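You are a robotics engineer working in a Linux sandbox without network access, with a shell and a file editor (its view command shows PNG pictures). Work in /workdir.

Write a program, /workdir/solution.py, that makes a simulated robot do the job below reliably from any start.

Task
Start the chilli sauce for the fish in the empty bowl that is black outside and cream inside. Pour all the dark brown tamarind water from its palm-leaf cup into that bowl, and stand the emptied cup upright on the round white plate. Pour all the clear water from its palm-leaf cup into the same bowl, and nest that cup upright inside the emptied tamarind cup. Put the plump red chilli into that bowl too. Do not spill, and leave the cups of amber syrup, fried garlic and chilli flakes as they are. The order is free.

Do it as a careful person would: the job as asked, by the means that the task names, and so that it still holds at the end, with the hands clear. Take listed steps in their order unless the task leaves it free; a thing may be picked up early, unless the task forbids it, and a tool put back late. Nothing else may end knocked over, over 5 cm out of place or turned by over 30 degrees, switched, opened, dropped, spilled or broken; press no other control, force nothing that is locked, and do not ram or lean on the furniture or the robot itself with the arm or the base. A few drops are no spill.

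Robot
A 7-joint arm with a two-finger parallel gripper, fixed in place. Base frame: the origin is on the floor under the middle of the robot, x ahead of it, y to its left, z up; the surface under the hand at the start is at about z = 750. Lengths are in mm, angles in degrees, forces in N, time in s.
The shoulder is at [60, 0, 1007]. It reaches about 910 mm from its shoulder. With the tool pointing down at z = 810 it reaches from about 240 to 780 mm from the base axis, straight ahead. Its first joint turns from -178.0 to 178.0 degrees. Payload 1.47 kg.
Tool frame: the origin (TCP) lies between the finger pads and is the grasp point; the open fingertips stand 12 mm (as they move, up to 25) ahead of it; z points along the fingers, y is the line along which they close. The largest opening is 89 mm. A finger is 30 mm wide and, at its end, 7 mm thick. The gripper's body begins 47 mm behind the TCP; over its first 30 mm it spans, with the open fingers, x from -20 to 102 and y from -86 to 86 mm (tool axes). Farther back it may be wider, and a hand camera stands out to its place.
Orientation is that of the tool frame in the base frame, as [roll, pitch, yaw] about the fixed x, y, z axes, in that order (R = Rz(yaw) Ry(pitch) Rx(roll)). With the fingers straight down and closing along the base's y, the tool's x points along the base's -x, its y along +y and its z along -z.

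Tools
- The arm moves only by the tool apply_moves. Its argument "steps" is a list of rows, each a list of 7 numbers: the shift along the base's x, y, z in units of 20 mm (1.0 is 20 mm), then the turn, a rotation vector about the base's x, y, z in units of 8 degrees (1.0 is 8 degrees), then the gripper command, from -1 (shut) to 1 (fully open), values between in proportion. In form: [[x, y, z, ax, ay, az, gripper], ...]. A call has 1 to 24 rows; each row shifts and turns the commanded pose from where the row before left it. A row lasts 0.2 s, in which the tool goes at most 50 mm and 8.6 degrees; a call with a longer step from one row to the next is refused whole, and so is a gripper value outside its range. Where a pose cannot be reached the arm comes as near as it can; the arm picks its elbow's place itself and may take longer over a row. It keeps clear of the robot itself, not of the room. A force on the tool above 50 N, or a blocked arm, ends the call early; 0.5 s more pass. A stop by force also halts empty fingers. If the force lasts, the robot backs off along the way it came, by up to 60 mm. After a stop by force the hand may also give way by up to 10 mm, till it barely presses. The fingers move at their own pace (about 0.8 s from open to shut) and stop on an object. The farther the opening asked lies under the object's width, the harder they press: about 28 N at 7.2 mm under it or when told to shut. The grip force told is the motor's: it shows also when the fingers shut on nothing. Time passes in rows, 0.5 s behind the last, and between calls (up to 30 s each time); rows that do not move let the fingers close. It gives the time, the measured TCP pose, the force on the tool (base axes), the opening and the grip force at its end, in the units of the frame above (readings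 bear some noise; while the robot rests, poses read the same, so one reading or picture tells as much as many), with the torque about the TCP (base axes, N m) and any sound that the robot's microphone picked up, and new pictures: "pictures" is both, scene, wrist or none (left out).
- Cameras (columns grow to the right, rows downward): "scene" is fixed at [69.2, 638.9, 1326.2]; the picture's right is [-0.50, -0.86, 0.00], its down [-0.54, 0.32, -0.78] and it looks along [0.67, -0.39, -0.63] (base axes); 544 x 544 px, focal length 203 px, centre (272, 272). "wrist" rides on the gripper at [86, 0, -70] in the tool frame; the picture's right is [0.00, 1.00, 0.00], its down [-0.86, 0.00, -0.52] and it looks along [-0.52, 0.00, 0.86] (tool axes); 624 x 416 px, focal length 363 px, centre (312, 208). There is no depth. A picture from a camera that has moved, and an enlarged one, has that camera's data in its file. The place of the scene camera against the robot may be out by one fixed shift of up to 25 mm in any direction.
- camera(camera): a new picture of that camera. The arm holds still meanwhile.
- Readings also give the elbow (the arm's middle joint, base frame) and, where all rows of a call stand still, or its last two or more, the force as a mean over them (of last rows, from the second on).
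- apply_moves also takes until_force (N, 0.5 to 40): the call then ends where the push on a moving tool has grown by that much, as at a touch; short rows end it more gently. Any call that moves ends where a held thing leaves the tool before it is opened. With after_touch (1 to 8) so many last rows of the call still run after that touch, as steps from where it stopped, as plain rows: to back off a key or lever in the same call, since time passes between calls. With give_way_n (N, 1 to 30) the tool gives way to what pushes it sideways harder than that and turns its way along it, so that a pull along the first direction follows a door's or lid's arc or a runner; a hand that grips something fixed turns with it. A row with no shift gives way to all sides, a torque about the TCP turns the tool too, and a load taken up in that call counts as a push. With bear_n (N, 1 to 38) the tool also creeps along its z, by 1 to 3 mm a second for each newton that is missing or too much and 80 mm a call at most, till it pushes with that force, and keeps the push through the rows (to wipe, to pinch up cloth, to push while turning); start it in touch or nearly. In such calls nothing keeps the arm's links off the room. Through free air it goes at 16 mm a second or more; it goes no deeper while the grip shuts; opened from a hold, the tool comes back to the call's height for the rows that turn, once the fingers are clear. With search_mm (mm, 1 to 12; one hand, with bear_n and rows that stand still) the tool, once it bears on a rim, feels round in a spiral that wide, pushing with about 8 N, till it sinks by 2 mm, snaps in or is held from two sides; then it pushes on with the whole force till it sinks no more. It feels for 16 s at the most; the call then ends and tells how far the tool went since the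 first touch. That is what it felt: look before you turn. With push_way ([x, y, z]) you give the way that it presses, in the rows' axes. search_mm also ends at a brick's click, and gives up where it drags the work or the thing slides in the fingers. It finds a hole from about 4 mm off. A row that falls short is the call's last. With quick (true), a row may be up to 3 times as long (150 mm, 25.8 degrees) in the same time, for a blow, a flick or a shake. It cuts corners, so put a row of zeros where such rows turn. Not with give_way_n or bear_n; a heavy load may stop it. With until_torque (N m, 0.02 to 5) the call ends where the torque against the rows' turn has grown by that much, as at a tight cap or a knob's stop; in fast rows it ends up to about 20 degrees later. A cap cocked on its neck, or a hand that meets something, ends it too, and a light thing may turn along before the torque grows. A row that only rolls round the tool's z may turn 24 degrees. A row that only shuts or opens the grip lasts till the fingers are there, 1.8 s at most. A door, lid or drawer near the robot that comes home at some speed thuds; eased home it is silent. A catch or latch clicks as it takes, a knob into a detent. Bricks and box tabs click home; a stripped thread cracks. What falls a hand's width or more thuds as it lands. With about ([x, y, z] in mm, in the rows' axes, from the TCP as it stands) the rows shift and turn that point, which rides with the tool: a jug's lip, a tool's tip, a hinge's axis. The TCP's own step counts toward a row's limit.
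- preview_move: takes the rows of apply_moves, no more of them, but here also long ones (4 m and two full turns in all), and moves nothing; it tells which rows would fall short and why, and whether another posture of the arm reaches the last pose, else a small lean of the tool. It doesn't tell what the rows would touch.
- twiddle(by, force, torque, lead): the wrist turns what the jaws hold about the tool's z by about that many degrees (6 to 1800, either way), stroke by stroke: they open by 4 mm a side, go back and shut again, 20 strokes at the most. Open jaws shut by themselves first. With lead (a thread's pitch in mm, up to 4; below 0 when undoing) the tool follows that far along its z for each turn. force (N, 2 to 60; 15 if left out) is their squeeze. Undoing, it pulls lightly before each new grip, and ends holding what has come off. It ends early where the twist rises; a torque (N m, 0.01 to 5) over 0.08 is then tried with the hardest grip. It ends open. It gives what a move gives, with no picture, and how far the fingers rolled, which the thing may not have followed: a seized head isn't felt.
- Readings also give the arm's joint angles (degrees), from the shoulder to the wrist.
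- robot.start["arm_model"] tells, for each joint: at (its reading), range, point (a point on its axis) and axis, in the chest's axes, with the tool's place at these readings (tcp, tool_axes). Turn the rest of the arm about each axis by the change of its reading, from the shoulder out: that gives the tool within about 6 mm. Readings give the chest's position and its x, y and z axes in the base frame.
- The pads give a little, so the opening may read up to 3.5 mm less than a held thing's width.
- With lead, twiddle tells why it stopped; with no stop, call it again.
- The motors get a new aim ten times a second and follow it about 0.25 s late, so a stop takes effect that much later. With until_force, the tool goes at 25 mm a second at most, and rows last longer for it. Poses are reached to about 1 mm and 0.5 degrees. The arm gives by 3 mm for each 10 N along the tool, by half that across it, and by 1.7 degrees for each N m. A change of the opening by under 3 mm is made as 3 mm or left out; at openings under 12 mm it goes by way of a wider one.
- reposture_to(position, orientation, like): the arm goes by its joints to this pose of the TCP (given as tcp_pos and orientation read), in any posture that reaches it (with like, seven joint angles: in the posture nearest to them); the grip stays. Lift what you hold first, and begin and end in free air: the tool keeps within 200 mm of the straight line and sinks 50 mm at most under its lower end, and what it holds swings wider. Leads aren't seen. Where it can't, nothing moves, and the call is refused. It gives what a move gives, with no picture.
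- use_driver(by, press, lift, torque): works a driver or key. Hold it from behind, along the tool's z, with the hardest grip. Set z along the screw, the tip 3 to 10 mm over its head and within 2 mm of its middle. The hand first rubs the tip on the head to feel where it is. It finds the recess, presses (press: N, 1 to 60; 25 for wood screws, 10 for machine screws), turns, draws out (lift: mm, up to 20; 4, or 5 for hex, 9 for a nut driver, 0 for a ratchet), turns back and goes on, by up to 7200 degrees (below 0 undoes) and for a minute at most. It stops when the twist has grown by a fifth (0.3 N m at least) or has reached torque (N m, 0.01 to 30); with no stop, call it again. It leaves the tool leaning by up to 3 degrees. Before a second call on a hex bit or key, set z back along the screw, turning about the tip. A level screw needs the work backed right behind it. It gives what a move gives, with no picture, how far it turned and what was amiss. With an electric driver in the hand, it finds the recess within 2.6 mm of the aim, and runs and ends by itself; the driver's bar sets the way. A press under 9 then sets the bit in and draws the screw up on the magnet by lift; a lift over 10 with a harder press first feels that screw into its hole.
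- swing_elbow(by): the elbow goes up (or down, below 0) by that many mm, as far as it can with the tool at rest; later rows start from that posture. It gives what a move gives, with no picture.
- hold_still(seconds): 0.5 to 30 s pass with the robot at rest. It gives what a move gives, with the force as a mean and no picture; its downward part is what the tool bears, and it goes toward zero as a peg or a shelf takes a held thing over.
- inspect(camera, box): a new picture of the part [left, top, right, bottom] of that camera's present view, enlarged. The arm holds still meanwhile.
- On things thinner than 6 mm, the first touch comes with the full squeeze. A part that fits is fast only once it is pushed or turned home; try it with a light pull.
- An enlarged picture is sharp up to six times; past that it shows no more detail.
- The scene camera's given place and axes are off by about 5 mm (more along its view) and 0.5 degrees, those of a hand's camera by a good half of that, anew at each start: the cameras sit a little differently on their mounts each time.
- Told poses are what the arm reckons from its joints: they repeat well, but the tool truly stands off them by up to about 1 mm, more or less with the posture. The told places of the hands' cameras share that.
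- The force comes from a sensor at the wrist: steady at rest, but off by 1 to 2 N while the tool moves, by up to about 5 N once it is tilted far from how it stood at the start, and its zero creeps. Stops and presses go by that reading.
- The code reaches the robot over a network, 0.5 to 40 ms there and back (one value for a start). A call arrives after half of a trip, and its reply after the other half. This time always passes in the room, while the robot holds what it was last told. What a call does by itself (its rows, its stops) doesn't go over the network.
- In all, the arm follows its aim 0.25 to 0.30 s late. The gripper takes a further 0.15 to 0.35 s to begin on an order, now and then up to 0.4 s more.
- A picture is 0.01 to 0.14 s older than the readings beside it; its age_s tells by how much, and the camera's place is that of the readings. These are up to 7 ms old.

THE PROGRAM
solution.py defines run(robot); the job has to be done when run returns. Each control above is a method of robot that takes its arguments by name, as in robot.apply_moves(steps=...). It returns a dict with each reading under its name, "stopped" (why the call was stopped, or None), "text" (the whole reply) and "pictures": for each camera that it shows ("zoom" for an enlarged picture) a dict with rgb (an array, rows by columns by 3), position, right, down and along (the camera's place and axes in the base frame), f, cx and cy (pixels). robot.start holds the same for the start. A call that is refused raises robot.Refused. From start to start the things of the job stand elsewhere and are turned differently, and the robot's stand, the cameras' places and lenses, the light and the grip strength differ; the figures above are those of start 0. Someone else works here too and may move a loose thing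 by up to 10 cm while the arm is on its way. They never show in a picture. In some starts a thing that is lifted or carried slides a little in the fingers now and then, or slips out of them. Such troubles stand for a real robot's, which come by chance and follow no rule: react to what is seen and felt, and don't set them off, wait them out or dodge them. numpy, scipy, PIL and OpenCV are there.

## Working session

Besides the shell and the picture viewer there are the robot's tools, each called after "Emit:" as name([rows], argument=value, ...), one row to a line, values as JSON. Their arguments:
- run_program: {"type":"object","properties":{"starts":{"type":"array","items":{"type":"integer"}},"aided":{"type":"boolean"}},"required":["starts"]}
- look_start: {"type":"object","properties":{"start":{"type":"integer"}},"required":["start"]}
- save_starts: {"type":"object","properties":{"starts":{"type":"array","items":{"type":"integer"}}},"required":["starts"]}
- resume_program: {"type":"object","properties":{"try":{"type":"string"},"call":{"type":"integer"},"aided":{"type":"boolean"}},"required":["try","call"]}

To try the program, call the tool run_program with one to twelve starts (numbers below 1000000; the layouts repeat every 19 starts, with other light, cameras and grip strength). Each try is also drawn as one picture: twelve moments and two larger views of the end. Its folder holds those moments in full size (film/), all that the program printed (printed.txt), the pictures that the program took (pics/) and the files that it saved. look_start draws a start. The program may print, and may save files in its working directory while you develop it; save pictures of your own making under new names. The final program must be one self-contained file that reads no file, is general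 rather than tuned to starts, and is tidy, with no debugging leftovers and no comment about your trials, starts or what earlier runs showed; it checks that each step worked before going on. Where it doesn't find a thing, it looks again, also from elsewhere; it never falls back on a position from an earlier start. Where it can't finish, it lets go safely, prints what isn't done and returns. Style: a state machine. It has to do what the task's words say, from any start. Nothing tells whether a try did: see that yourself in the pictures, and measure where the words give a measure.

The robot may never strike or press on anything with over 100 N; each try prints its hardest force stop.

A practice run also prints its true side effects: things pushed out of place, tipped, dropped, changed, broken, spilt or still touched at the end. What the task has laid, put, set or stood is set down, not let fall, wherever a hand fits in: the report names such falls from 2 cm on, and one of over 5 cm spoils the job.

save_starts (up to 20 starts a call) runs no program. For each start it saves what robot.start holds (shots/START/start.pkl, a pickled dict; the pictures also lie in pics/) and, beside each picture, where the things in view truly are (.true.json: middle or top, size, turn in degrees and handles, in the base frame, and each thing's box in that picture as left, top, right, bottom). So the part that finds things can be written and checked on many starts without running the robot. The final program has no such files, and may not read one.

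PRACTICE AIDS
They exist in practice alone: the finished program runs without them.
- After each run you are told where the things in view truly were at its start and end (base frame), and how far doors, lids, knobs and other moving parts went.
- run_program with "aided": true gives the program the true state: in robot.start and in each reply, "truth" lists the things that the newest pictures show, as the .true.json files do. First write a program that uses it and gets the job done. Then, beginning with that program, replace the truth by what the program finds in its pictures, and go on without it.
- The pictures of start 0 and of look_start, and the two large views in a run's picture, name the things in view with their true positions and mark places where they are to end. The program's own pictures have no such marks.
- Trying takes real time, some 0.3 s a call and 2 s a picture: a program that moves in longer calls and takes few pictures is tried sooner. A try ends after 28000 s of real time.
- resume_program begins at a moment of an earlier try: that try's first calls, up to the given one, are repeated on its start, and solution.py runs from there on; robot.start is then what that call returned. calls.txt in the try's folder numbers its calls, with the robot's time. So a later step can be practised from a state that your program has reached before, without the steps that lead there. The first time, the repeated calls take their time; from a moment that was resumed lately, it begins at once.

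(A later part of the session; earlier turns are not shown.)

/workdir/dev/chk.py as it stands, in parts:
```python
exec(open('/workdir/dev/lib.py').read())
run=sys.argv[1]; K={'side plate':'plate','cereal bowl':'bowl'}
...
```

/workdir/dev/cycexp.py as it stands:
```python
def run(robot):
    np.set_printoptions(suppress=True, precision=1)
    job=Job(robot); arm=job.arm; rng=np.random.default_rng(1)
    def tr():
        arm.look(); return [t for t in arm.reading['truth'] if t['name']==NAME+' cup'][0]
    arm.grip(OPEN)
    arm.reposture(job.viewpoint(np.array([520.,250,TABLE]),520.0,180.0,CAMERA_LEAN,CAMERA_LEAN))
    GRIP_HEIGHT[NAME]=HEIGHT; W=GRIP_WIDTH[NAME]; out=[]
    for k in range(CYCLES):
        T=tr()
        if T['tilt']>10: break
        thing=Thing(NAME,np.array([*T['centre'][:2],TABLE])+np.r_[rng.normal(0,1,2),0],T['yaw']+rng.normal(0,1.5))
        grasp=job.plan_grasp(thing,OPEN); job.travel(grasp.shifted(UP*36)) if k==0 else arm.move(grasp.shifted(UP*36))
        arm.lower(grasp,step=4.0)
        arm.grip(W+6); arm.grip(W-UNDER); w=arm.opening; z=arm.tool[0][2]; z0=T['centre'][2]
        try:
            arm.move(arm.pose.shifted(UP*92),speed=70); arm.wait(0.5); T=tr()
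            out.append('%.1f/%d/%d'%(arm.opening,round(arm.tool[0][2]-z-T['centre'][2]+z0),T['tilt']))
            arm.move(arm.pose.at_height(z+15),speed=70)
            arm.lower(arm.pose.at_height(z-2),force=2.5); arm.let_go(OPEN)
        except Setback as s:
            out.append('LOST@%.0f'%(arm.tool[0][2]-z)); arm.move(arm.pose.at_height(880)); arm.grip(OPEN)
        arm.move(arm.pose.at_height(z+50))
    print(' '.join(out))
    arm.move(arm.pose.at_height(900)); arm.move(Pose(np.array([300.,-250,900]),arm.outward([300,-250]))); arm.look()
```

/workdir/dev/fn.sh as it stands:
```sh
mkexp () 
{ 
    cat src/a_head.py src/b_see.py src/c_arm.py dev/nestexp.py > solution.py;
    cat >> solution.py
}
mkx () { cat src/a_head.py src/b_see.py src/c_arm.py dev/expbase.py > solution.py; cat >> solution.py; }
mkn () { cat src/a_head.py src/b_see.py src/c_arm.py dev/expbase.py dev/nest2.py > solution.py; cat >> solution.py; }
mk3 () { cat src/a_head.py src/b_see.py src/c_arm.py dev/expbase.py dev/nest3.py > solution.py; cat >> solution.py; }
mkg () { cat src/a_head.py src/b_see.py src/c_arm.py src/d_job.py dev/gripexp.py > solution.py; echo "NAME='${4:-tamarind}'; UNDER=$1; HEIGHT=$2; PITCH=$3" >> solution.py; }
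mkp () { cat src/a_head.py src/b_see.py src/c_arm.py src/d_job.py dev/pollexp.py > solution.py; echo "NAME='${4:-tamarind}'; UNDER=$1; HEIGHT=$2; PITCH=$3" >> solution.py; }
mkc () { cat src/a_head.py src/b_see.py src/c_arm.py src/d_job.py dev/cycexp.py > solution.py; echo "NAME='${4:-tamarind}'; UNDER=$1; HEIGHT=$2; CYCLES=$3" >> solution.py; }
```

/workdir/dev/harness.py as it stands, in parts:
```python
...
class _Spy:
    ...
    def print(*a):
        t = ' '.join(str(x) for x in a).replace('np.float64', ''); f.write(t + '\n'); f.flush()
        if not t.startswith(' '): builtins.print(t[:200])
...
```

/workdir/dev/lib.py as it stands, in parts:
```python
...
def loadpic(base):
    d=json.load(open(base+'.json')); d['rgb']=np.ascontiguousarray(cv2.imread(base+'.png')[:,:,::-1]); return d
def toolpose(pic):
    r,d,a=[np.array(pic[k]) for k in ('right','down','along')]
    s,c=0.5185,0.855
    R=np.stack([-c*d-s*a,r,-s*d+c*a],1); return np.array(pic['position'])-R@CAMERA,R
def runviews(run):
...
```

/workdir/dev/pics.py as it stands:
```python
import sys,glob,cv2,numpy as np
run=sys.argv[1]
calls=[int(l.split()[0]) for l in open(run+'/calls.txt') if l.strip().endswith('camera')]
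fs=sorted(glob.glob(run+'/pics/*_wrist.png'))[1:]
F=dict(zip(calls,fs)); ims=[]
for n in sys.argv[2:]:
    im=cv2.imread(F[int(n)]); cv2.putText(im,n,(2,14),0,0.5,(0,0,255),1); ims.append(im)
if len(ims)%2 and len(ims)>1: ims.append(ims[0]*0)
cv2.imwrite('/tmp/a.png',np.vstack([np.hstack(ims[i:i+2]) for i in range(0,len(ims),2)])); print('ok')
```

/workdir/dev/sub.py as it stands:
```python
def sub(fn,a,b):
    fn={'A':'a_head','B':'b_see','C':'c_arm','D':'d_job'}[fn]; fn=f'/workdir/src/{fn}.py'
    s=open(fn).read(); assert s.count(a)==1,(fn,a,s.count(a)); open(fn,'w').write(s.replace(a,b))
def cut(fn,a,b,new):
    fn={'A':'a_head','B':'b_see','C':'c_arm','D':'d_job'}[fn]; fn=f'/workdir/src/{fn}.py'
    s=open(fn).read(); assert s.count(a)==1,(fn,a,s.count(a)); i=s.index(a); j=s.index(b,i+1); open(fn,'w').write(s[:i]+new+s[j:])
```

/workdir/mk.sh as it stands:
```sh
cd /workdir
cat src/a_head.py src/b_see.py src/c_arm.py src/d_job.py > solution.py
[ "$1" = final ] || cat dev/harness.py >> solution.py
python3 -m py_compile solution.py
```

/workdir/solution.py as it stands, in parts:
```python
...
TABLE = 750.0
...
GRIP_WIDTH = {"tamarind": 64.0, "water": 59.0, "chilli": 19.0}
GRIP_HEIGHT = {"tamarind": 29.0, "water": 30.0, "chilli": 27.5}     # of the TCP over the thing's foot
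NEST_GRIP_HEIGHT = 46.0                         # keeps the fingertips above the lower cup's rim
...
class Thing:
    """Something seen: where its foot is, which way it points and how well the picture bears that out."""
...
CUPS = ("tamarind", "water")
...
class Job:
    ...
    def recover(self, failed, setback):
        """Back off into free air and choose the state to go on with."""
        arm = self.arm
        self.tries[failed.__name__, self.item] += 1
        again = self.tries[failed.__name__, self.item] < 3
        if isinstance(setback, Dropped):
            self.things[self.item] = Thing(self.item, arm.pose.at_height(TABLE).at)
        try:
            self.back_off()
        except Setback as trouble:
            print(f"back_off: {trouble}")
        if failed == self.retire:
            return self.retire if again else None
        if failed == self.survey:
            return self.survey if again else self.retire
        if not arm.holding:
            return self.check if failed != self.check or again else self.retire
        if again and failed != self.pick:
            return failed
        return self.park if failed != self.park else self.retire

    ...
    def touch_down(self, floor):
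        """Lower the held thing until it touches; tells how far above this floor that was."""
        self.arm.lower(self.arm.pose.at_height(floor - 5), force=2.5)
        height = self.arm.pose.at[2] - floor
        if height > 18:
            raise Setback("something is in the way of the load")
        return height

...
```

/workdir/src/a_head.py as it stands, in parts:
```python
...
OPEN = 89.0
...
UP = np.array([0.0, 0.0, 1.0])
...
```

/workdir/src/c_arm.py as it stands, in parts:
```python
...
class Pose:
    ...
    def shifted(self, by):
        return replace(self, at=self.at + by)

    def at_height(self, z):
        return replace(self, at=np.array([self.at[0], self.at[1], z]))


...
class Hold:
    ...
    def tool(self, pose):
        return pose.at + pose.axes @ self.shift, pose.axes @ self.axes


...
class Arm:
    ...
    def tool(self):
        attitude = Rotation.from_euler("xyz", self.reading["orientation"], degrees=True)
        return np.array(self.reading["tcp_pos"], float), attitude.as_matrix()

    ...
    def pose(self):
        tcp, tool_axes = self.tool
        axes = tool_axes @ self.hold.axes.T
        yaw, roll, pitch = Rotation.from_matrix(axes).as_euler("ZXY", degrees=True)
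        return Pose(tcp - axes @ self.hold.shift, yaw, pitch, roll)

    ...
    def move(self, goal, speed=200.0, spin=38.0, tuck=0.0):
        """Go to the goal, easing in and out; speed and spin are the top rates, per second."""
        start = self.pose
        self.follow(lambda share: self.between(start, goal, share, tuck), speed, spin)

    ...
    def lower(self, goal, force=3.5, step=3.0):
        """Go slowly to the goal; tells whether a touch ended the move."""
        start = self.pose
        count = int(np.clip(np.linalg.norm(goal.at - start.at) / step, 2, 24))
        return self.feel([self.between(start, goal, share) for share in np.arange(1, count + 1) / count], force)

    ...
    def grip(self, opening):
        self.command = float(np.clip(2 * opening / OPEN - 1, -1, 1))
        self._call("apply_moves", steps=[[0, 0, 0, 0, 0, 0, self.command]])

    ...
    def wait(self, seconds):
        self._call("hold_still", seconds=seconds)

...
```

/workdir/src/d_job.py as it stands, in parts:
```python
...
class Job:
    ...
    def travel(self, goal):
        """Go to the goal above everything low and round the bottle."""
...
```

```bash
cd /workdir; cat > dev/polls.py <<'EOF'
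import sys,numpy as np
for run in sys.argv[1:]:
    for l in open(run+'/poll.txt'):
        k,dt,w,seq=l.split(' ',3); s=np.array(eval(seq))
        if np.ptp(s[:,3])>1.5 or s[:,5].max()>1:
            print(run[5:],k,'dt/poll %.0f ms'%(float(dt)/110*1000),w,' '.join('%d:(%d,%d,%d,y%d,t%d)'%(r[0],*(r[1:4]-(*s[0,1:3],772)),r[4]-s[0,4],r[5]) for r in s[:22]))
EOF
python3 dev/polls.py runs/055_*
```

```text
055_start17 8 dt/poll 45 ms 49.6 0:(0,0,29,y0,t2) 1:(0,-1,24,y0,t2) 2:(0,-1,18,y0,t4) 3:(0,-1,12,y0,t7) 4:(0,-8,2,y0,t3) 5:(0,-11,1,y-3,t2) 6:(0,-10,1,y-3,t0) 7:(1,-11,0,y-3,t0) 8:(0,-12,0,y-3,t0)
055_start17 9 dt/poll 45 ms 64.1 0:(0,0,16,y0,t4) 2:(0,0,17,y0,t4) 4:(0,0,18,y0,t4) 13:(0,0,17,y0,t4)
055_start204 1 dt/poll 34 ms 63.8 0:(0,0,29,y0,t0) 4:(0,0,30,y0,t0) 11:(0,0,31,y0,t0) 13:(0,0,30,y0,t0)
055_start204 4 dt/poll 33 ms 49.8 0:(0,0,4,y0,t16)
055_start204 21 dt/poll 33 ms 63.5 0:(0,0,17,y0,t7) 1:(1,1,17,y0,t7)
055_start304 4 dt/poll 17 ms 63.6 0:(0,0,30,y0,t5) 10:(0,0,31,y0,t5) 38:(0,0,30,y0,t5)
055_start304 12 dt/poll 17 ms 63.6 0:(0,0,30,y0,t6)
055_start304 14 dt/poll 17 ms 64.0 0:(0,0,19,y0,t5) 1:(0,0,16,y0,t6) 8:(1,0,16,y0,t6) 15:(1,0,17,y0,t6) 28:(0,0,17,y0,t6)
055_start305 13 dt/poll 15 ms 64.1 0:(0,0,24,y0,t2)
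055_start305 21 dt/poll 15 ms 64.1 0:(0,0,29,y0,t2) 1:(0,0,28,y0,t3) 12:(0,0,27,y0,t3)
```

```bash
cd /workdir && python3 - <<'EOF'
s=open('dev/cycexp.py').read()
a=s.index("            arm.move(arm.pose.shifted(UP*92)"); b=s.index("        except Setback")
s=s[:a]+'''            arm.move(arm.pose.shifted(UP*45),speed=70); arm.wait(0.8); T=tr()
            slid=round(arm.tool[0][2]-z-T['centre'][2]+z0)
            out.append('.' if abs(slid)<2 and T['tilt']<3 else '%.1f/%d/%d'%(arm.opening,slid,T['tilt']))
            arm.move(arm.pose.at_height(z+slid+0.5),speed=70); arm.grip(OPEN)
'''+s[b:]
s=s.replace("arm.move(arm.pose.at_height(z+50))","arm.move(arm.pose.at_height(z+30))").replace("        T=tr()\n        if T['tilt']>10","        if k==0 or out[-1]!='.' or k%5==0: T=tr()\n        else: T['centre'][2]=z0\n        if T['tilt']>10").replace("job.travel(grasp.shifted(UP*36)) if k==0 else arm.move(grasp.shifted(UP*36))\n        arm.lower(grasp,step=4.0)","(k==0 or out[-1][0]=='L') and job.travel(grasp.shifted(UP*36))\n        arm.move(grasp,speed=100)")
open('dev/cyc3.py','w').write(s)
EOF
cat >> dev/fn.sh <<'EOF'
mkc3 () { cat src/a_head.py src/b_see.py src/c_arm.py src/d_job.py dev/cyc3.py > solution.py; echo "NAME='${4:-tamarind}'; UNDER=$1; HEIGHT=$2; CYCLES=$3" >> solution.py; }
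EOF
. dev/fn.sh; mkc3 14 23 50; tail -32 solution.py
```

```text
def run(robot):
    Job(robot).run()

def run(robot):
    np.set_printoptions(suppress=True, precision=1)
    job=Job(robot); arm=job.arm; rng=np.random.default_rng(1)
    def tr():
        arm.look(); return [t for t in arm.reading['truth'] if t['name']==NAME+' cup'][0]
    arm.grip(OPEN)
    arm.reposture(job.viewpoint(np.array([520.,250,TABLE]),520.0,180.0,CAMERA_LEAN,CAMERA_LEAN))
    GRIP_HEIGHT[NAME]=HEIGHT; W=GRIP_WIDTH[NAME]; out=[]
    for k in range(CYCLES):
        if k==0 or out[-1]!='.' or k%5==0: T=tr()
        else: T['centre'][2]=z0
        if T['tilt']>10: break
        thing=Thing(NAME,np.array([*T['centre'][:2],TABLE])+np.r_[rng.normal(0,1,2),0],T['yaw']+rng.normal(0,1.5))
        grasp=job.plan_grasp(thing,OPEN); (k==0 or out[-1][0]=='L') and job.travel(grasp.shifted(UP*36))
        arm.move(grasp,speed=100)
        arm.grip(W+6); arm.grip(W-UNDER); w=arm.opening; z=arm.tool[0][2]; z0=T['centre'][2]
        try:
            arm.move(arm.pose.shifted(UP*45),speed=70); arm.wait(0.8); T=tr()
            slid=round(arm.tool[0][2]-z-T['centre'][2]+z0)
            out.append('.' if abs(slid)<2 and T['tilt']<3 else '%.1f/%d/%d'%(arm.opening,slid,T['tilt']))
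            arm.move(arm.pose.at_height(z+slid+0.5),speed=70); arm.grip(OPEN)
        except Setback as s:
            out.append('LOST@%.0f'%(arm.tool[0][2]-z)); arm.move(arm.pose.at_height(880)); arm.grip(OPEN)
        arm.move(arm.pose.at_height(z+30))
    print(' '.join(out))
    arm.move(arm.pose.at_height(900)); arm.move(Pose(np.array([300.,-250,900]),arm.outward([300,-250]))); arm.look()
NAME='tamarind'; UNDER=14; HEIGHT=23; CYCLES=50
```

Emit:
run_program(starts=[17,305,204,304], aided=true)

```text
start 17: the program ran to its end; ended at 626 s after 470 calls; force stops 0; side effects: spilled 8 ml or g; something was spilt; picture: runs/056_start17/film.png
truly, at the start (base frame, mm): tamarind cup middle [575.0, 254.0, 772.0], turned -170.0 degrees; cereal bowl middle [441.0, -83.0, 784.0], turned 102.0 degrees; side plate middle [396.0, 482.0, 760.0], turned -112.0 degrees; water cup middle [621.0, 146.0, 774.0], turned 172.0 degrees; plump red chilli middle [278.0, -183.0, 759.0], turned -49.0 degrees
truly, at the end (base frame, mm): tamarind cup middle [567.0, 258.0, 772.0], turned -171.0 degrees; cereal bowl middle [441.0, -83.0, 784.0], turned 102.0 degrees; side plate middle [396.0, 482.0, 760.0], turned -112.0 degrees; water cup middle [621.0, 146.0, 774.0], turned 172.0 degrees; plump red chilli middle [278.0, -183.0, 759.0], turned -49.0 degrees; palm syrup cup middle [662.0, -46.0, 770.0], turned -110.0 degrees
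. . . LOST@45 . . . . 64.1/14/5 . . . LOST@41 . . . . . . . . . . 64.1/8/5 . . . . . . . . . 63.5/-1/4 . . . . . 63.2/16/9 . . . . . . . . . .

start 305: the program ran to its end; ended at 602 s after 468 calls; force stops 0; side effects: none; picture: runs/056_start305/film.png
truly, at the start (base frame, mm): tamarind cup middle [620.0, 214.0, 772.0], turned 5.0 degrees; cereal bowl middle [321.0, -62.0, 784.0], turned -139.0 degrees; side plate middle [405.0, 219.0, 760.0], turned 116.0 degrees; water cup middle [542.0, 16.0, 774.0], turned 175.0 degrees; plump red chilli middle [592.0, -196.0, 759.0], turned -4.0 degrees
truly, at the end (base frame, mm): tamarind cup middle [613.0, 276.0, 772.0], turned 13.0 degrees; cereal bowl middle [321.0, -62.0, 784.0], turned -139.0 degrees; side plate middle [405.0, 219.0, 760.0], turned 116.0 degrees; water cup middle [542.0, 16.0, 774.0], turned 175.0 degrees; plump red chilli middle [592.0, -196.0, 759.0], turned -4.0 degrees; palm syrup cup middle [662.0, -46.0, 770.0], turned -110.0 degrees
. . 64.1/13/6 . . . . . . . . . . . . . . . . . . . . . . . . . . . . . . . . . . . . . . . . . . . . . . .

start 204: the program ran to its end; ended at 626 s after 475 calls; force stops 0; side effects: spilled 8 ml or g; something was spilt; picture: runs/056_start204/film.png
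truly, at the start (base frame, mm): tamarind cup middle [597.0, 355.0, 772.0], turned 175.0 degrees; cereal bowl middle [378.0, 112.0, 784.0], turned -16.0 degrees; side plate middle [376.0, 445.0, 760.0], turned -143.0 degrees; water cup middle [573.0, 226.0, 774.0], turned -66.0 degrees; plump red chilli middle [590.0, -156.0, 759.0], turned 123.0 degrees
truly, at the end (base frame, mm): tamarind cup middle [589.0, 373.0, 772.0], turned 172.0 degrees; cereal bowl middle [378.0, 112.0, 784.0], turned -16.0 degrees; side plate middle [376.0, 445.0, 760.0], turned -143.0 degrees; water cup middle [573.0, 226.0, 774.0], turned -66.0 degrees; plump red chilli middle [590.0, -156.0, 759.0], turned 123.0 degrees; checked towel middle [721.0, -298.0, 762.0], its own corners [[635.0, -237.0, 753.0], [632.0, -249.0, 759.0], [626.0, -252.0, 764.0], [645.0, -236.0, 769.0]], 28% lying open
. . . 63.1/0/7 . . 63.5/-1/6 . . . . . . . . . . LOST@44 . . . . . 63.5/0/5 . 63.8/10/4 . . . . . . . . . LOST@45 . . 63.8/7/4 . . . . . . . . . 63.5/-1/5 .

start 304: the program ran to its end; ended at 605 s after 468 calls; force stops 0; side effects: none; picture: runs/056_start304/film.png
truly, at the start (base frame, mm): tamarind cup middle [606.0, 247.0, 772.0], turned -175.0 degrees; cereal bowl middle [331.0, 125.0, 784.0], turned 173.0 degrees; side plate middle [304.0, 355.0, 760.0], turned 108.0 degrees; water cup middle [625.0, 127.0, 774.0], turned -103.0 degrees; plump red chilli middle [558.0, -192.0, 759.0], turned -154.0 degrees; cap middle [637.0, 521.0, 1034.0], turned -90.0 degrees
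truly, at the end (base frame, mm): tamarind cup middle [598.0, 253.0, 772.0], turned -174.0 degrees; cereal bowl middle [331.0, 125.0, 784.0], turned 173.0 degrees; side plate middle [304.0, 355.0, 760.0], turned 108.0 degrees; water cup middle [625.0, 127.0, 774.0], turned -103.0 degrees; plump red chilli middle [558.0, -192.0, 759.0], turned -154.0 degrees; palm syrup cup middle [662.0, -46.0, 770.0], turned -110.0 degrees
. . . . . . . . . . . . . . . . . . . . . . . . . . . . . . . . . . . 63.2/0/6 . . . . . . . . . . . . . .
```

```bash
cd /workdir && python3 - <<'EOF'
exec(open('dev/sub.py').read())
sub('A','GRIP_HEIGHT = {"tamarind": 29.0, "water": 30.0,','GRIP_HEIGHT = {"tamarind": 25.0, "water": 27.0,')
sub('D','if height > 18:','if height > 22:')
sub('D','''            self.things[self.item] = Thing(self.item, arm.pose.at_height(TABLE).at)
        try:''','''            self.things[self.item] = Thing(self.item, arm.pose.at_height(TABLE).at)
            if self.item in CUPS and f"{self.item} poured" not in self.done:
                print(f"The {self.item} cup was full when it fell; some may have been spilt.")
        try:''')
EOF
sh mk.sh final && awk 'length>120' solution.py; cp solution.py dev/final_v2.py
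```

```text
(no output)
```

Emit:
run_program(starts=[312,313,314,315,316,317,318,319,320,321,322,323])

```text
start 312: the program ran to its end; ended at 233 s after 141 calls; force stops 0; side effects: none; picture: runs/057_start312/film.png
truly, at the start (base frame, mm): tamarind cup middle [582.0, 274.0, 772.0], turned 2.0 degrees; cereal bowl middle [273.0, -92.0, 784.0], turned 97.0 degrees; side plate middle [359.0, 317.0, 760.0], turned -43.0 degrees; water cup middle [605.0, 148.0, 774.0], turned 16.0 degrees; plump red chilli middle [395.0, -233.0, 759.0], turned 138.0 degrees; palm syrup cup middle [662.0, 4.0, 770.0], turned -110.0 degrees
truly, at the end (base frame, mm): tamarind cup middle [360.0, 315.0, 778.0], turned 137.0 degrees; cereal bowl middle [273.0, -91.0, 784.0], turned 99.0 degrees; side plate middle [359.0, 317.0, 760.0], turned -43.0 degrees; water cup middle [361.0, 314.0, 786.0], turned 137.0 degrees; plump red chilli middle [269.0, -90.0, 771.0], turned 149.0 degrees; palm syrup cup middle [662.0, 4.0, 770.0], turned -110.0 degrees

start 313: the program ran to its end; ended at 268 s after 174 calls; force stops 0; side effects: none; picture: runs/057_start313/film.png
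truly, at the start (base frame, mm): tamarind cup middle [655.0, 228.0, 772.0], turned -20.0 degrees; cereal bowl middle [473.0, -12.0, 784.0], turned -148.0 degrees; side plate middle [382.0, 294.0, 760.0], turned -132.0 degrees; water cup middle [630.0, 112.0, 774.0], turned -104.0 degrees; plump red chilli middle [420.0, -189.0, 759.0], turned -58.0 degrees
truly, at the end (base frame, mm): tamarind cup middle [383.0, 293.0, 778.0], turned 133.0 degrees; cereal bowl middle [473.0, -12.0, 784.0], turned -148.0 degrees; side plate middle [382.0, 294.0, 760.0], turned -132.0 degrees; water cup middle [383.0, 293.0, 786.0], turned 134.0 degrees; plump red chilli middle [476.0, -15.0, 772.0], turned 7.0 degrees; garlic cup middle [676.0, 370.0, 770.0], turned 28.0 degrees; palm syrup cup middle [712.0, -46.0, 770.0], turned -110.0 degrees

start 314: the program ran to its end; ended at 302 s after 183 calls; force stops 0; side effects: tamarind cup tipped; spilled 40 ml or g; something was spilt; picture: runs/057_start314/film.png
truly, at the start (base frame, mm): tamarind cup middle [683.0, 312.0, 772.0], turned -104.0 degrees; cereal bowl middle [480.0, 220.0, 784.0], turned -58.0 degrees; side plate middle [378.0, 468.0, 760.0], turned 159.0 degrees; water cup middle [668.0, 181.0, 774.0], turned -53.0 degrees; plump red chilli middle [393.0, -82.0, 759.0], turned -31.0 degrees
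truly, at the end (base frame, mm): tamarind cup middle [702.0, 311.0, 777.0], turned -145.0 degrees; cereal bowl middle [480.0, 220.0, 784.0], turned -58.0 degrees; side plate middle [378.0, 468.0, 760.0], turned 159.0 degrees; water cup middle [559.0, 379.0, 774.0], turned 40.0 degrees; plump red chilli middle [485.0, 220.0, 770.0], turned 33.0 degrees; palm syrup cup middle [712.0, 4.0, 770.0], turned -110.0 degrees
pick: the thing slipped out of the fingers
The tamarind cup was full when it fell; some may have been spilt.
pick: the tamarind cannot be found
pick: the tamarind cannot be found
pick: the tamarind cannot be found
pick: the tamarind cannot be found
pick: the tamarind cannot be found
pick: the tamarind cannot be found
pick: the tamarind cannot be found
Not done: the tamarind water is not all in the bowl.
Not done: the tamarind cup does not stand on the plate.
Not done: the water cup is not nested in the tamarind cup.
Not done: the water cup was not seen to come to rest upright.

start 315: the program ran to its end; ended at 225 s after 140 calls; force stops 0; side effects: none; picture: runs/057_start315/film.png
truly, at the start (base frame, mm): tamarind cup middle [622.0, 344.0, 772.0], turned -124.0 degrees; cereal bowl middle [345.0, 179.0, 784.0], turned -176.0 degrees; side plate middle [473.0, 538.0, 760.0], turned 92.0 degrees; water cup middle [597.0, 61.0, 774.0], turned 86.0 degrees; plump red chilli middle [346.0, -114.0, 759.0], turned 15.0 degrees
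truly, at the end (base frame, mm): tamarind cup middle [474.0, 538.0, 778.0], turned -39.0 degrees; cereal bowl middle [345.0, 179.0, 784.0], turned -176.0 degrees; side plate middle [473.0, 538.0, 760.0], turned 92.0 degrees; water cup middle [473.0, 538.0, 786.0], turned -39.0 degrees; plump red chilli middle [348.0, 179.0, 772.0], turned 40.0 degrees; palm syrup cup middle [712.0, 54.0, 770.0], turned -110.0 degrees

start 316: the program ran to its end; ended at 263 s after 170 calls; force stops 0; side effects: none; picture: runs/057_start316/film.png
truly, at the start (base frame, mm): tamarind cup middle [683.0, 362.0, 772.0], turned -104.0 degrees; cereal bowl middle [475.0, 123.0, 784.0], turned 169.0 degrees; side plate middle [467.0, 421.0, 760.0], turned -146.0 degrees; water cup middle [675.0, 228.0, 774.0], turned 116.0 degrees; plump red chilli middle [455.0, -258.0, 759.0], turned 130.0 degrees
truly, at the end (base frame, mm): tamarind cup middle [471.0, 423.0, 778.0], turned -45.0 degrees; cereal bowl middle [474.0, 123.0, 784.0], turned 169.0 degrees; side plate middle [467.0, 421.0, 760.0], turned -146.0 degrees; water cup middle [471.0, 423.0, 786.0], turned -45.0 degrees; plump red chilli middle [472.0, 121.0, 771.0], turned -170.0 degrees; palm syrup cup middle [712.0, 54.0, 770.0], turned -110.0 degrees

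start 317: the program ran to its end; ended at 217 s after 137 calls; force stops 0; side effects: none; picture: runs/057_start317/film.png
truly, at the start (base frame, mm): tamarind cup middle [512.0, 340.0, 772.0], turned -90.0 degrees; cereal bowl middle [433.0, 134.0, 784.0], turned -91.0 degrees; side plate middle [306.0, 334.0, 760.0], turned 86.0 degrees; water cup middle [549.0, -58.0, 774.0], turned -105.0 degrees; plump red chilli middle [392.0, -138.0, 759.0], turned 166.0 degrees
truly, at the end (base frame, mm): tamarind cup middle [306.0, 332.0, 778.0], turned -38.0 degrees; cereal bowl middle [432.0, 134.0, 784.0], turned -91.0 degrees; side plate middle [306.0, 334.0, 760.0], turned 86.0 degrees; water cup middle [305.0, 333.0, 786.0], turned -38.0 degrees; plump red chilli middle [430.0, 125.0, 771.0], turned -168.0 degrees; garlic cup middle [626.0, 370.0, 770.0], turned 28.0 degrees; palm syrup cup middle [662.0, -46.0, 770.0], turned -110.0 degrees; small banana leaf middle [772.0, 255.0, 771.0], its own corners [[715.0, 347.0, 775.0], [714.0, 170.0, 774.0], [828.0, 165.0, 770.0], [838.0, 341.0, 770.0]], 100% lying open; crispy fried fish middle [813.0, 250.0, 788.0], turned -95.0 degrees

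start 318: the program ran to its end; ended at 227 s after 139 calls; force stops 0; side effects: none; picture: runs/057_start318/film.png
truly, at the start (base frame, mm): tamarind cup middle [597.0, 355.0, 772.0], turned 175.0 degrees; cereal bowl middle [378.0, 112.0, 784.0], turned -16.0 degrees; side plate middle [376.0, 445.0, 760.0], turned -143.0 degrees; water cup middle [573.0, 226.0, 774.0], turned -66.0 degrees; plump red chilli middle [590.0, -156.0, 759.0], turned 123.0 degrees
truly, at the end (base frame, mm): tamarind cup middle [379.0, 442.0, 778.0], turned -35.0 degrees; cereal bowl middle [377.0, 112.0, 784.0], turned -16.0 degrees; side plate middle [376.0, 445.0, 760.0], turned -143.0 degrees; water cup middle [379.0, 442.0, 786.0], turned -35.0 degrees; plump red chilli middle [375.0, 110.0, 771.0], turned -165.0 degrees; palm syrup cup middle [662.0, 54.0, 770.0], turned -110.0 degrees

start 319: the program ran to its end; ended at 224 s after 137 calls; force stops 0; side effects: none; picture: runs/057_start319/film.png
truly, at the start (base frame, mm): tamarind cup middle [633.0, 312.0, 772.0], turned -104.0 degrees; cereal bowl middle [479.0, 3.0, 784.0], turned 106.0 degrees; side plate middle [311.0, 399.0, 760.0], turned 117.0 degrees; water cup middle [496.0, 272.0, 774.0], turned -84.0 degrees; plump red chilli middle [314.0, -289.0, 759.0], turned -107.0 degrees
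truly, at the end (base frame, mm): tamarind cup middle [311.0, 399.0, 778.0], turned -31.0 degrees; cereal bowl middle [479.0, 3.0, 784.0], turned 106.0 degrees; side plate middle [311.0, 399.0, 760.0], turned 117.0 degrees; water cup middle [311.0, 399.0, 786.0], turned -32.0 degrees; plump red chilli middle [481.0, -2.0, 772.0], turned 3.0 degrees; palm syrup cup middle [662.0, 4.0, 770.0], turned -110.0 degrees; cap middle [637.0, 571.0, 1034.0], turned -90.0 degrees

start 320: the program ran to its end; ended at 278 s after 177 calls; force stops 0; side effects: none; picture: runs/057_start320/film.png
truly, at the start (base frame, mm): tamarind cup middle [459.0, 210.0, 772.0], turned -173.0 degrees; cereal bowl middle [449.0, 13.0, 784.0], turned 94.0 degrees; side plate middle [492.0, 531.0, 760.0], turned 98.0 degrees; water cup middle [608.0, 141.0, 774.0], turned -175.0 degrees; plump red chilli middle [554.0, -182.0, 759.0], turned -130.0 degrees
truly, at the end (base frame, mm): tamarind cup middle [493.0, 532.0, 778.0], turned 139.0 degrees; cereal bowl middle [449.0, 13.0, 784.0], turned 94.0 degrees; side plate middle [492.0, 531.0, 760.0], turned 98.0 degrees; water cup middle [493.0, 532.0, 786.0], turned 139.0 degrees; plump red chilli middle [446.0, 11.0, 771.0], turned 180.0 degrees; cap middle [687.0, 521.0, 1034.0], turned -90.0 degrees; garlic cup middle [676.0, 370.0, 770.0], turned 28.0 degrees; palm syrup cup middle [712.0, -46.0, 770.0], turned -110.0 degrees

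start 321: the program ran to its end; ended at 226 s after 138 calls; force stops 0; side effects: none; picture: runs/057_start321/film.png
truly, at the start (base frame, mm): tamarind cup middle [575.0, 254.0, 772.0], turned -170.0 degrees; cereal bowl middle [441.0, -83.0, 784.0], turned 102.0 degrees; side plate middle [396.0, 482.0, 760.0], turned -112.0 degrees; water cup middle [621.0, 146.0, 774.0], turned 172.0 degrees; plump red chilli middle [278.0, -183.0, 759.0], turned -49.0 degrees
truly, at the end (base frame, mm): tamarind cup middle [391.0, 485.0, 778.0], turned -36.0 degrees; cereal bowl middle [441.0, -83.0, 784.0], turned 102.0 degrees; side plate middle [396.0, 482.0, 760.0], turned -112.0 degrees; water cup middle [391.0, 485.0, 786.0], turned -35.0 degrees; plump red chilli middle [444.0, -84.0, 772.0], turned -5.0 degrees; cap middle [637.0, 521.0, 1034.0], turned -90.0 degrees; garlic cup middle [625.0, 370.0, 770.0], turned 28.0 degrees; palm syrup cup middle [662.0, -46.0, 770.0], turned -110.0 degrees; small banana leaf middle [772.0, 255.0, 771.0], its own corners [[714.0, 347.0, 775.0], [714.0, 170.0, 774.0], [828.0, 165.0, 770.0], [838.0, 341.0, 770.0]], 100% lying open

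start 322: the program ran to its end; ended at 222 s after 139 calls; force stops 0; side effects: none; picture: runs/057_start322/film.png
truly, at the start (base frame, mm): tamarind cup middle [501.0, 391.0, 772.0], turned 87.0 degrees; cereal bowl middle [366.0, 140.0, 784.0], turned -21.0 degrees; side plate middle [317.0, 390.0, 760.0], turned -117.0 degrees; water cup middle [593.0, 201.0, 774.0], turned -35.0 degrees; plump red chilli middle [393.0, -260.0, 759.0], turned -113.0 degrees
truly, at the end (base frame, mm): tamarind cup middle [313.0, 390.0, 778.0], turned 146.0 degrees; cereal bowl middle [366.0, 140.0, 784.0], turned -20.0 degrees; side plate middle [317.0, 390.0, 760.0], turned -117.0 degrees; water cup middle [313.0, 390.0, 786.0], turned 147.0 degrees; plump red chilli middle [370.0, 139.0, 772.0], turned 34.0 degrees; palm syrup cup middle [662.0, 54.0, 770.0], turned -110.0 degrees

start 323: the program ran to its end; ended at 222 s after 139 calls; force stops 0; side effects: none; picture: runs/057_start323/film.png
truly, at the start (base frame, mm): tamarind cup middle [606.0, 247.0, 772.0], turned -175.0 degrees; cereal bowl middle [331.0, 125.0, 784.0], turned 173.0 degrees; side plate middle [304.0, 355.0, 760.0], turned 108.0 degrees; water cup middle [625.0, 127.0, 774.0], turned -103.0 degrees; plump red chilli middle [558.0, -192.0, 759.0], turned -154.0 degrees
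truly, at the end (base frame, mm): tamarind cup middle [306.0, 356.0, 778.0], turned -34.0 degrees; cereal bowl middle [328.0, 125.0, 784.0], turned 173.0 degrees; side plate middle [304.0, 355.0, 760.0], turned 108.0 degrees; water cup middle [305.0, 356.0, 786.0], turned -34.0 degrees; plump red chilli middle [326.0, 122.0, 772.0], turned -159.0 degrees; cap middle [637.0, 521.0, 1034.0], turned -90.0 degrees; garlic cup middle [626.0, 370.0, 770.0], turned 28.0 degrees; palm syrup cup middle [662.0, -46.0, 770.0], turned -110.0 degrees; small banana leaf middle [772.0, 255.0, 771.0], its own corners [[715.0, 347.0, 775.0], [714.0, 170.0, 774.0], [828.0, 165.0, 770.0], [838.0, 341.0, 770.0]], 100% lying open
```

```bash
cd /workdir && sed -n 34,56p runs/057_start314/calls.txt | tr '\n' ';'; python3 - <<'EOF'
import subprocess
calls=[l.split() for l in open('/workdir/runs/057_start314/calls.txt')]
cams=[int(c[0]) for c in calls if c[-1]=='camera']; print(cams[:22])
EOF
```

```text
34 57.8 s apply_moves;35 59.9 s apply_moves;36 59.9 s camera;37 63.5 s apply_moves;38 64.9 s apply_moves;39 64.9 s camera;40 67.0 s apply_moves;41 67.0 s camera;42 69.4 s apply_moves;43 70.6 s apply_moves;44 71.8 s apply_moves;45 71.8 s camera;46 74.3 s apply_moves;47 75.7 s apply_moves;48 77.0 s apply_moves;49 78.4 s apply_moves;50 81.0 s apply_moves;51 81.0 s camera;52 83.4 s apply_moves;53 83.4 s camera;54 85.2 s apply_moves;55 88.0 s apply_moves;56 88.0 s camera;[1, 4, 6, 8, 11, 14, 16, 22, 25, 27, 33, 36, 39, 41, 45, 51, 53, 56, 58, 60, 62, 64]
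```

```bash
cd /workdir && cat > dev/ends.py <<'EOF'
import sys,glob,cv2,json,numpy as np
tiles=[]
for run in sys.argv[1:]:
    fs=sorted(glob.glob(run+'/pics/*_wrist.png'))[-2:]
    row=[]
    for f in fs:
        im=cv2.imread(f)[60:330,162:462]; im=cv2.resize(im,(210,189),interpolation=cv2.INTER_AREA); row.append(im)
    t=np.hstack(row); cv2.putText(t,run.split('start')[1],(2,14),0,0.55,(0,255,255),2); tiles.append(t)
while len(tiles)%3: tiles.append(tiles[0]*0)
cv2.imwrite('/tmp/e.png',np.vstack([np.hstack(tiles[i:i+3]) for i in range(0,len(tiles),3)])); print('ok')
EOF
python3 dev/ends.py runs/057_*
```

```text
ok
```

View /tmp/e.png

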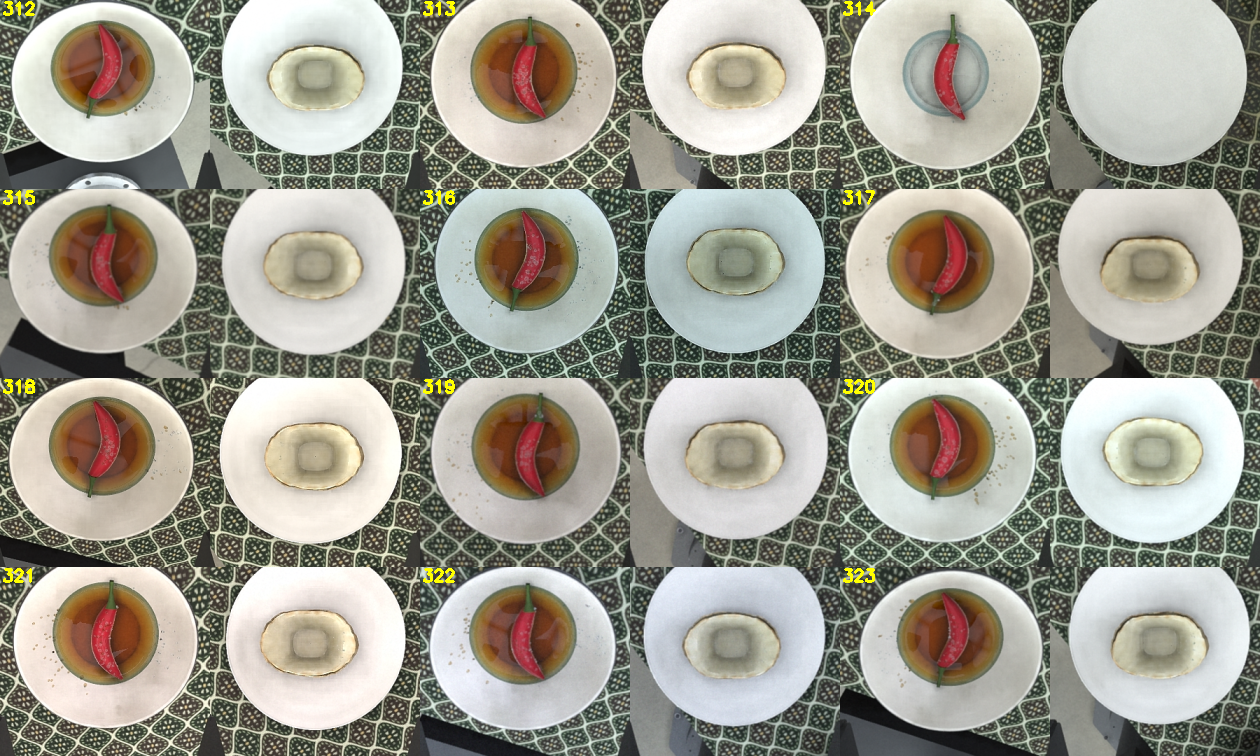

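```bash
cd /workdir && cat > dev/mid.py <<'EOF'
exec(open('/workdir/dev/lib.py').read())
tiles=[]
for run in sys.argv[1:]:
    fs=sorted(glob.glob(run+'/pics/*_wrist.png'))[1:]
    hit=None
    for f in fs[14:]:
        p=loadpic(f[:-4]); m=p['rgb'][60:330,162:462].astype(float)
        ring=np.r_[m[20:40,110:190].reshape(-1,3),m[120:150,25:45].reshape(-1,3),m[120:150,255:275].reshape(-1,3)]
        c=m[110:160,110:190].reshape(-1,3).mean(0); r=ring.mean(0)
        if ring.std(0).max()<14 and r.min()>110 and 1020<p['position'][2]<1065 and c[1]/c[2]>1.06*r[1]/r[2] and c[0]<1.2*c[1]*r[0]/r[1]: hit=f; break
    t=cv2.imread(hit)[90:300,192:432] if hit else np.zeros((210,240,3),np.uint8)
    cv2.putText(t,run.split('start')[1]+' '+(hit or '')[-13:-10],(2,14),0,0.55,(0,0,255),2); tiles.append(t)
while len(tiles)%4: tiles.append(tiles[0]*0)
cv2.imwrite('/tmp/e.png',np.vstack([np.hstack(tiles[i:i+4]) for i in range(0,len(tiles),4)])); print('ok')
EOF
python3 dev/mid.py runs/057_*; python3 dev/pics.py runs/057_start314 45 56
```

```text
ok
ok
```

View /tmp/e.png

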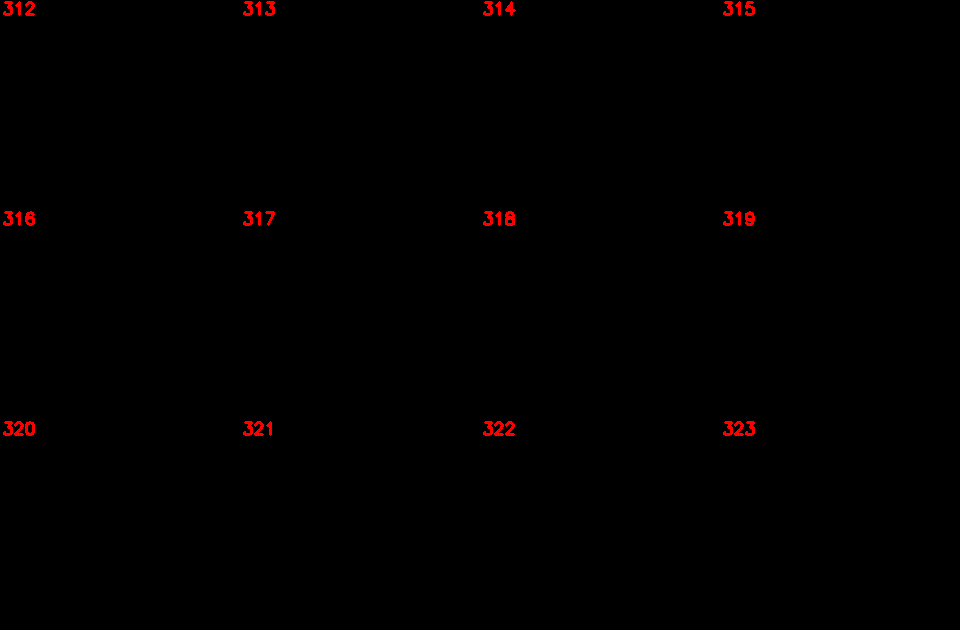

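View /tmp/a.png

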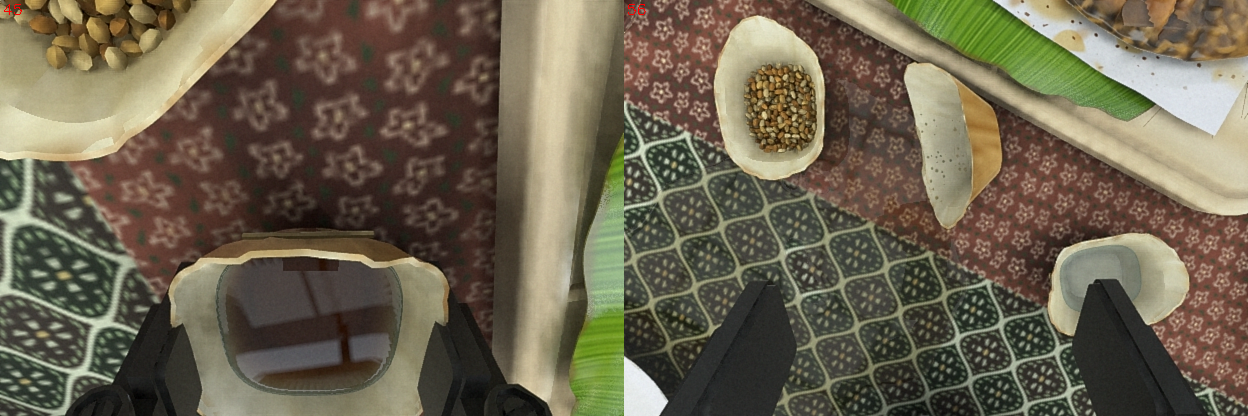

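```bash
cd /workdir && cat > dev/mid.py <<'EOF'
import sys,glob,json,cv2,numpy as np
tiles=[]
for run in sys.argv[1:]:
    fs=sorted(glob.glob(run+'/pics/*_wrist.png'))[1:]
    P=[np.array(json.load(open(f[:-4]+'.json'))['position']) for f in fs]
    hit=next(f for f,p in zip(fs,P) if np.linalg.norm(p-P[-1])<8)
    t=cv2.imread(hit)[100:310,192:432].copy()
    cv2.putText(t,run.split('start')[1]+' pic %d/%d'%(fs.index(hit),len(fs)),(2,14),0,0.5,(0,0,255),1); tiles.append(t)
while len(tiles)%4: tiles.append(tiles[0]*0)
cv2.imwrite('/tmp/e.png',np.vstack([np.hstack(tiles[i:i+4]) for i in range(0,len(tiles),4)])); print('ok')
EOF
python3 dev/mid.py runs/057_*
```

```text
ok
```

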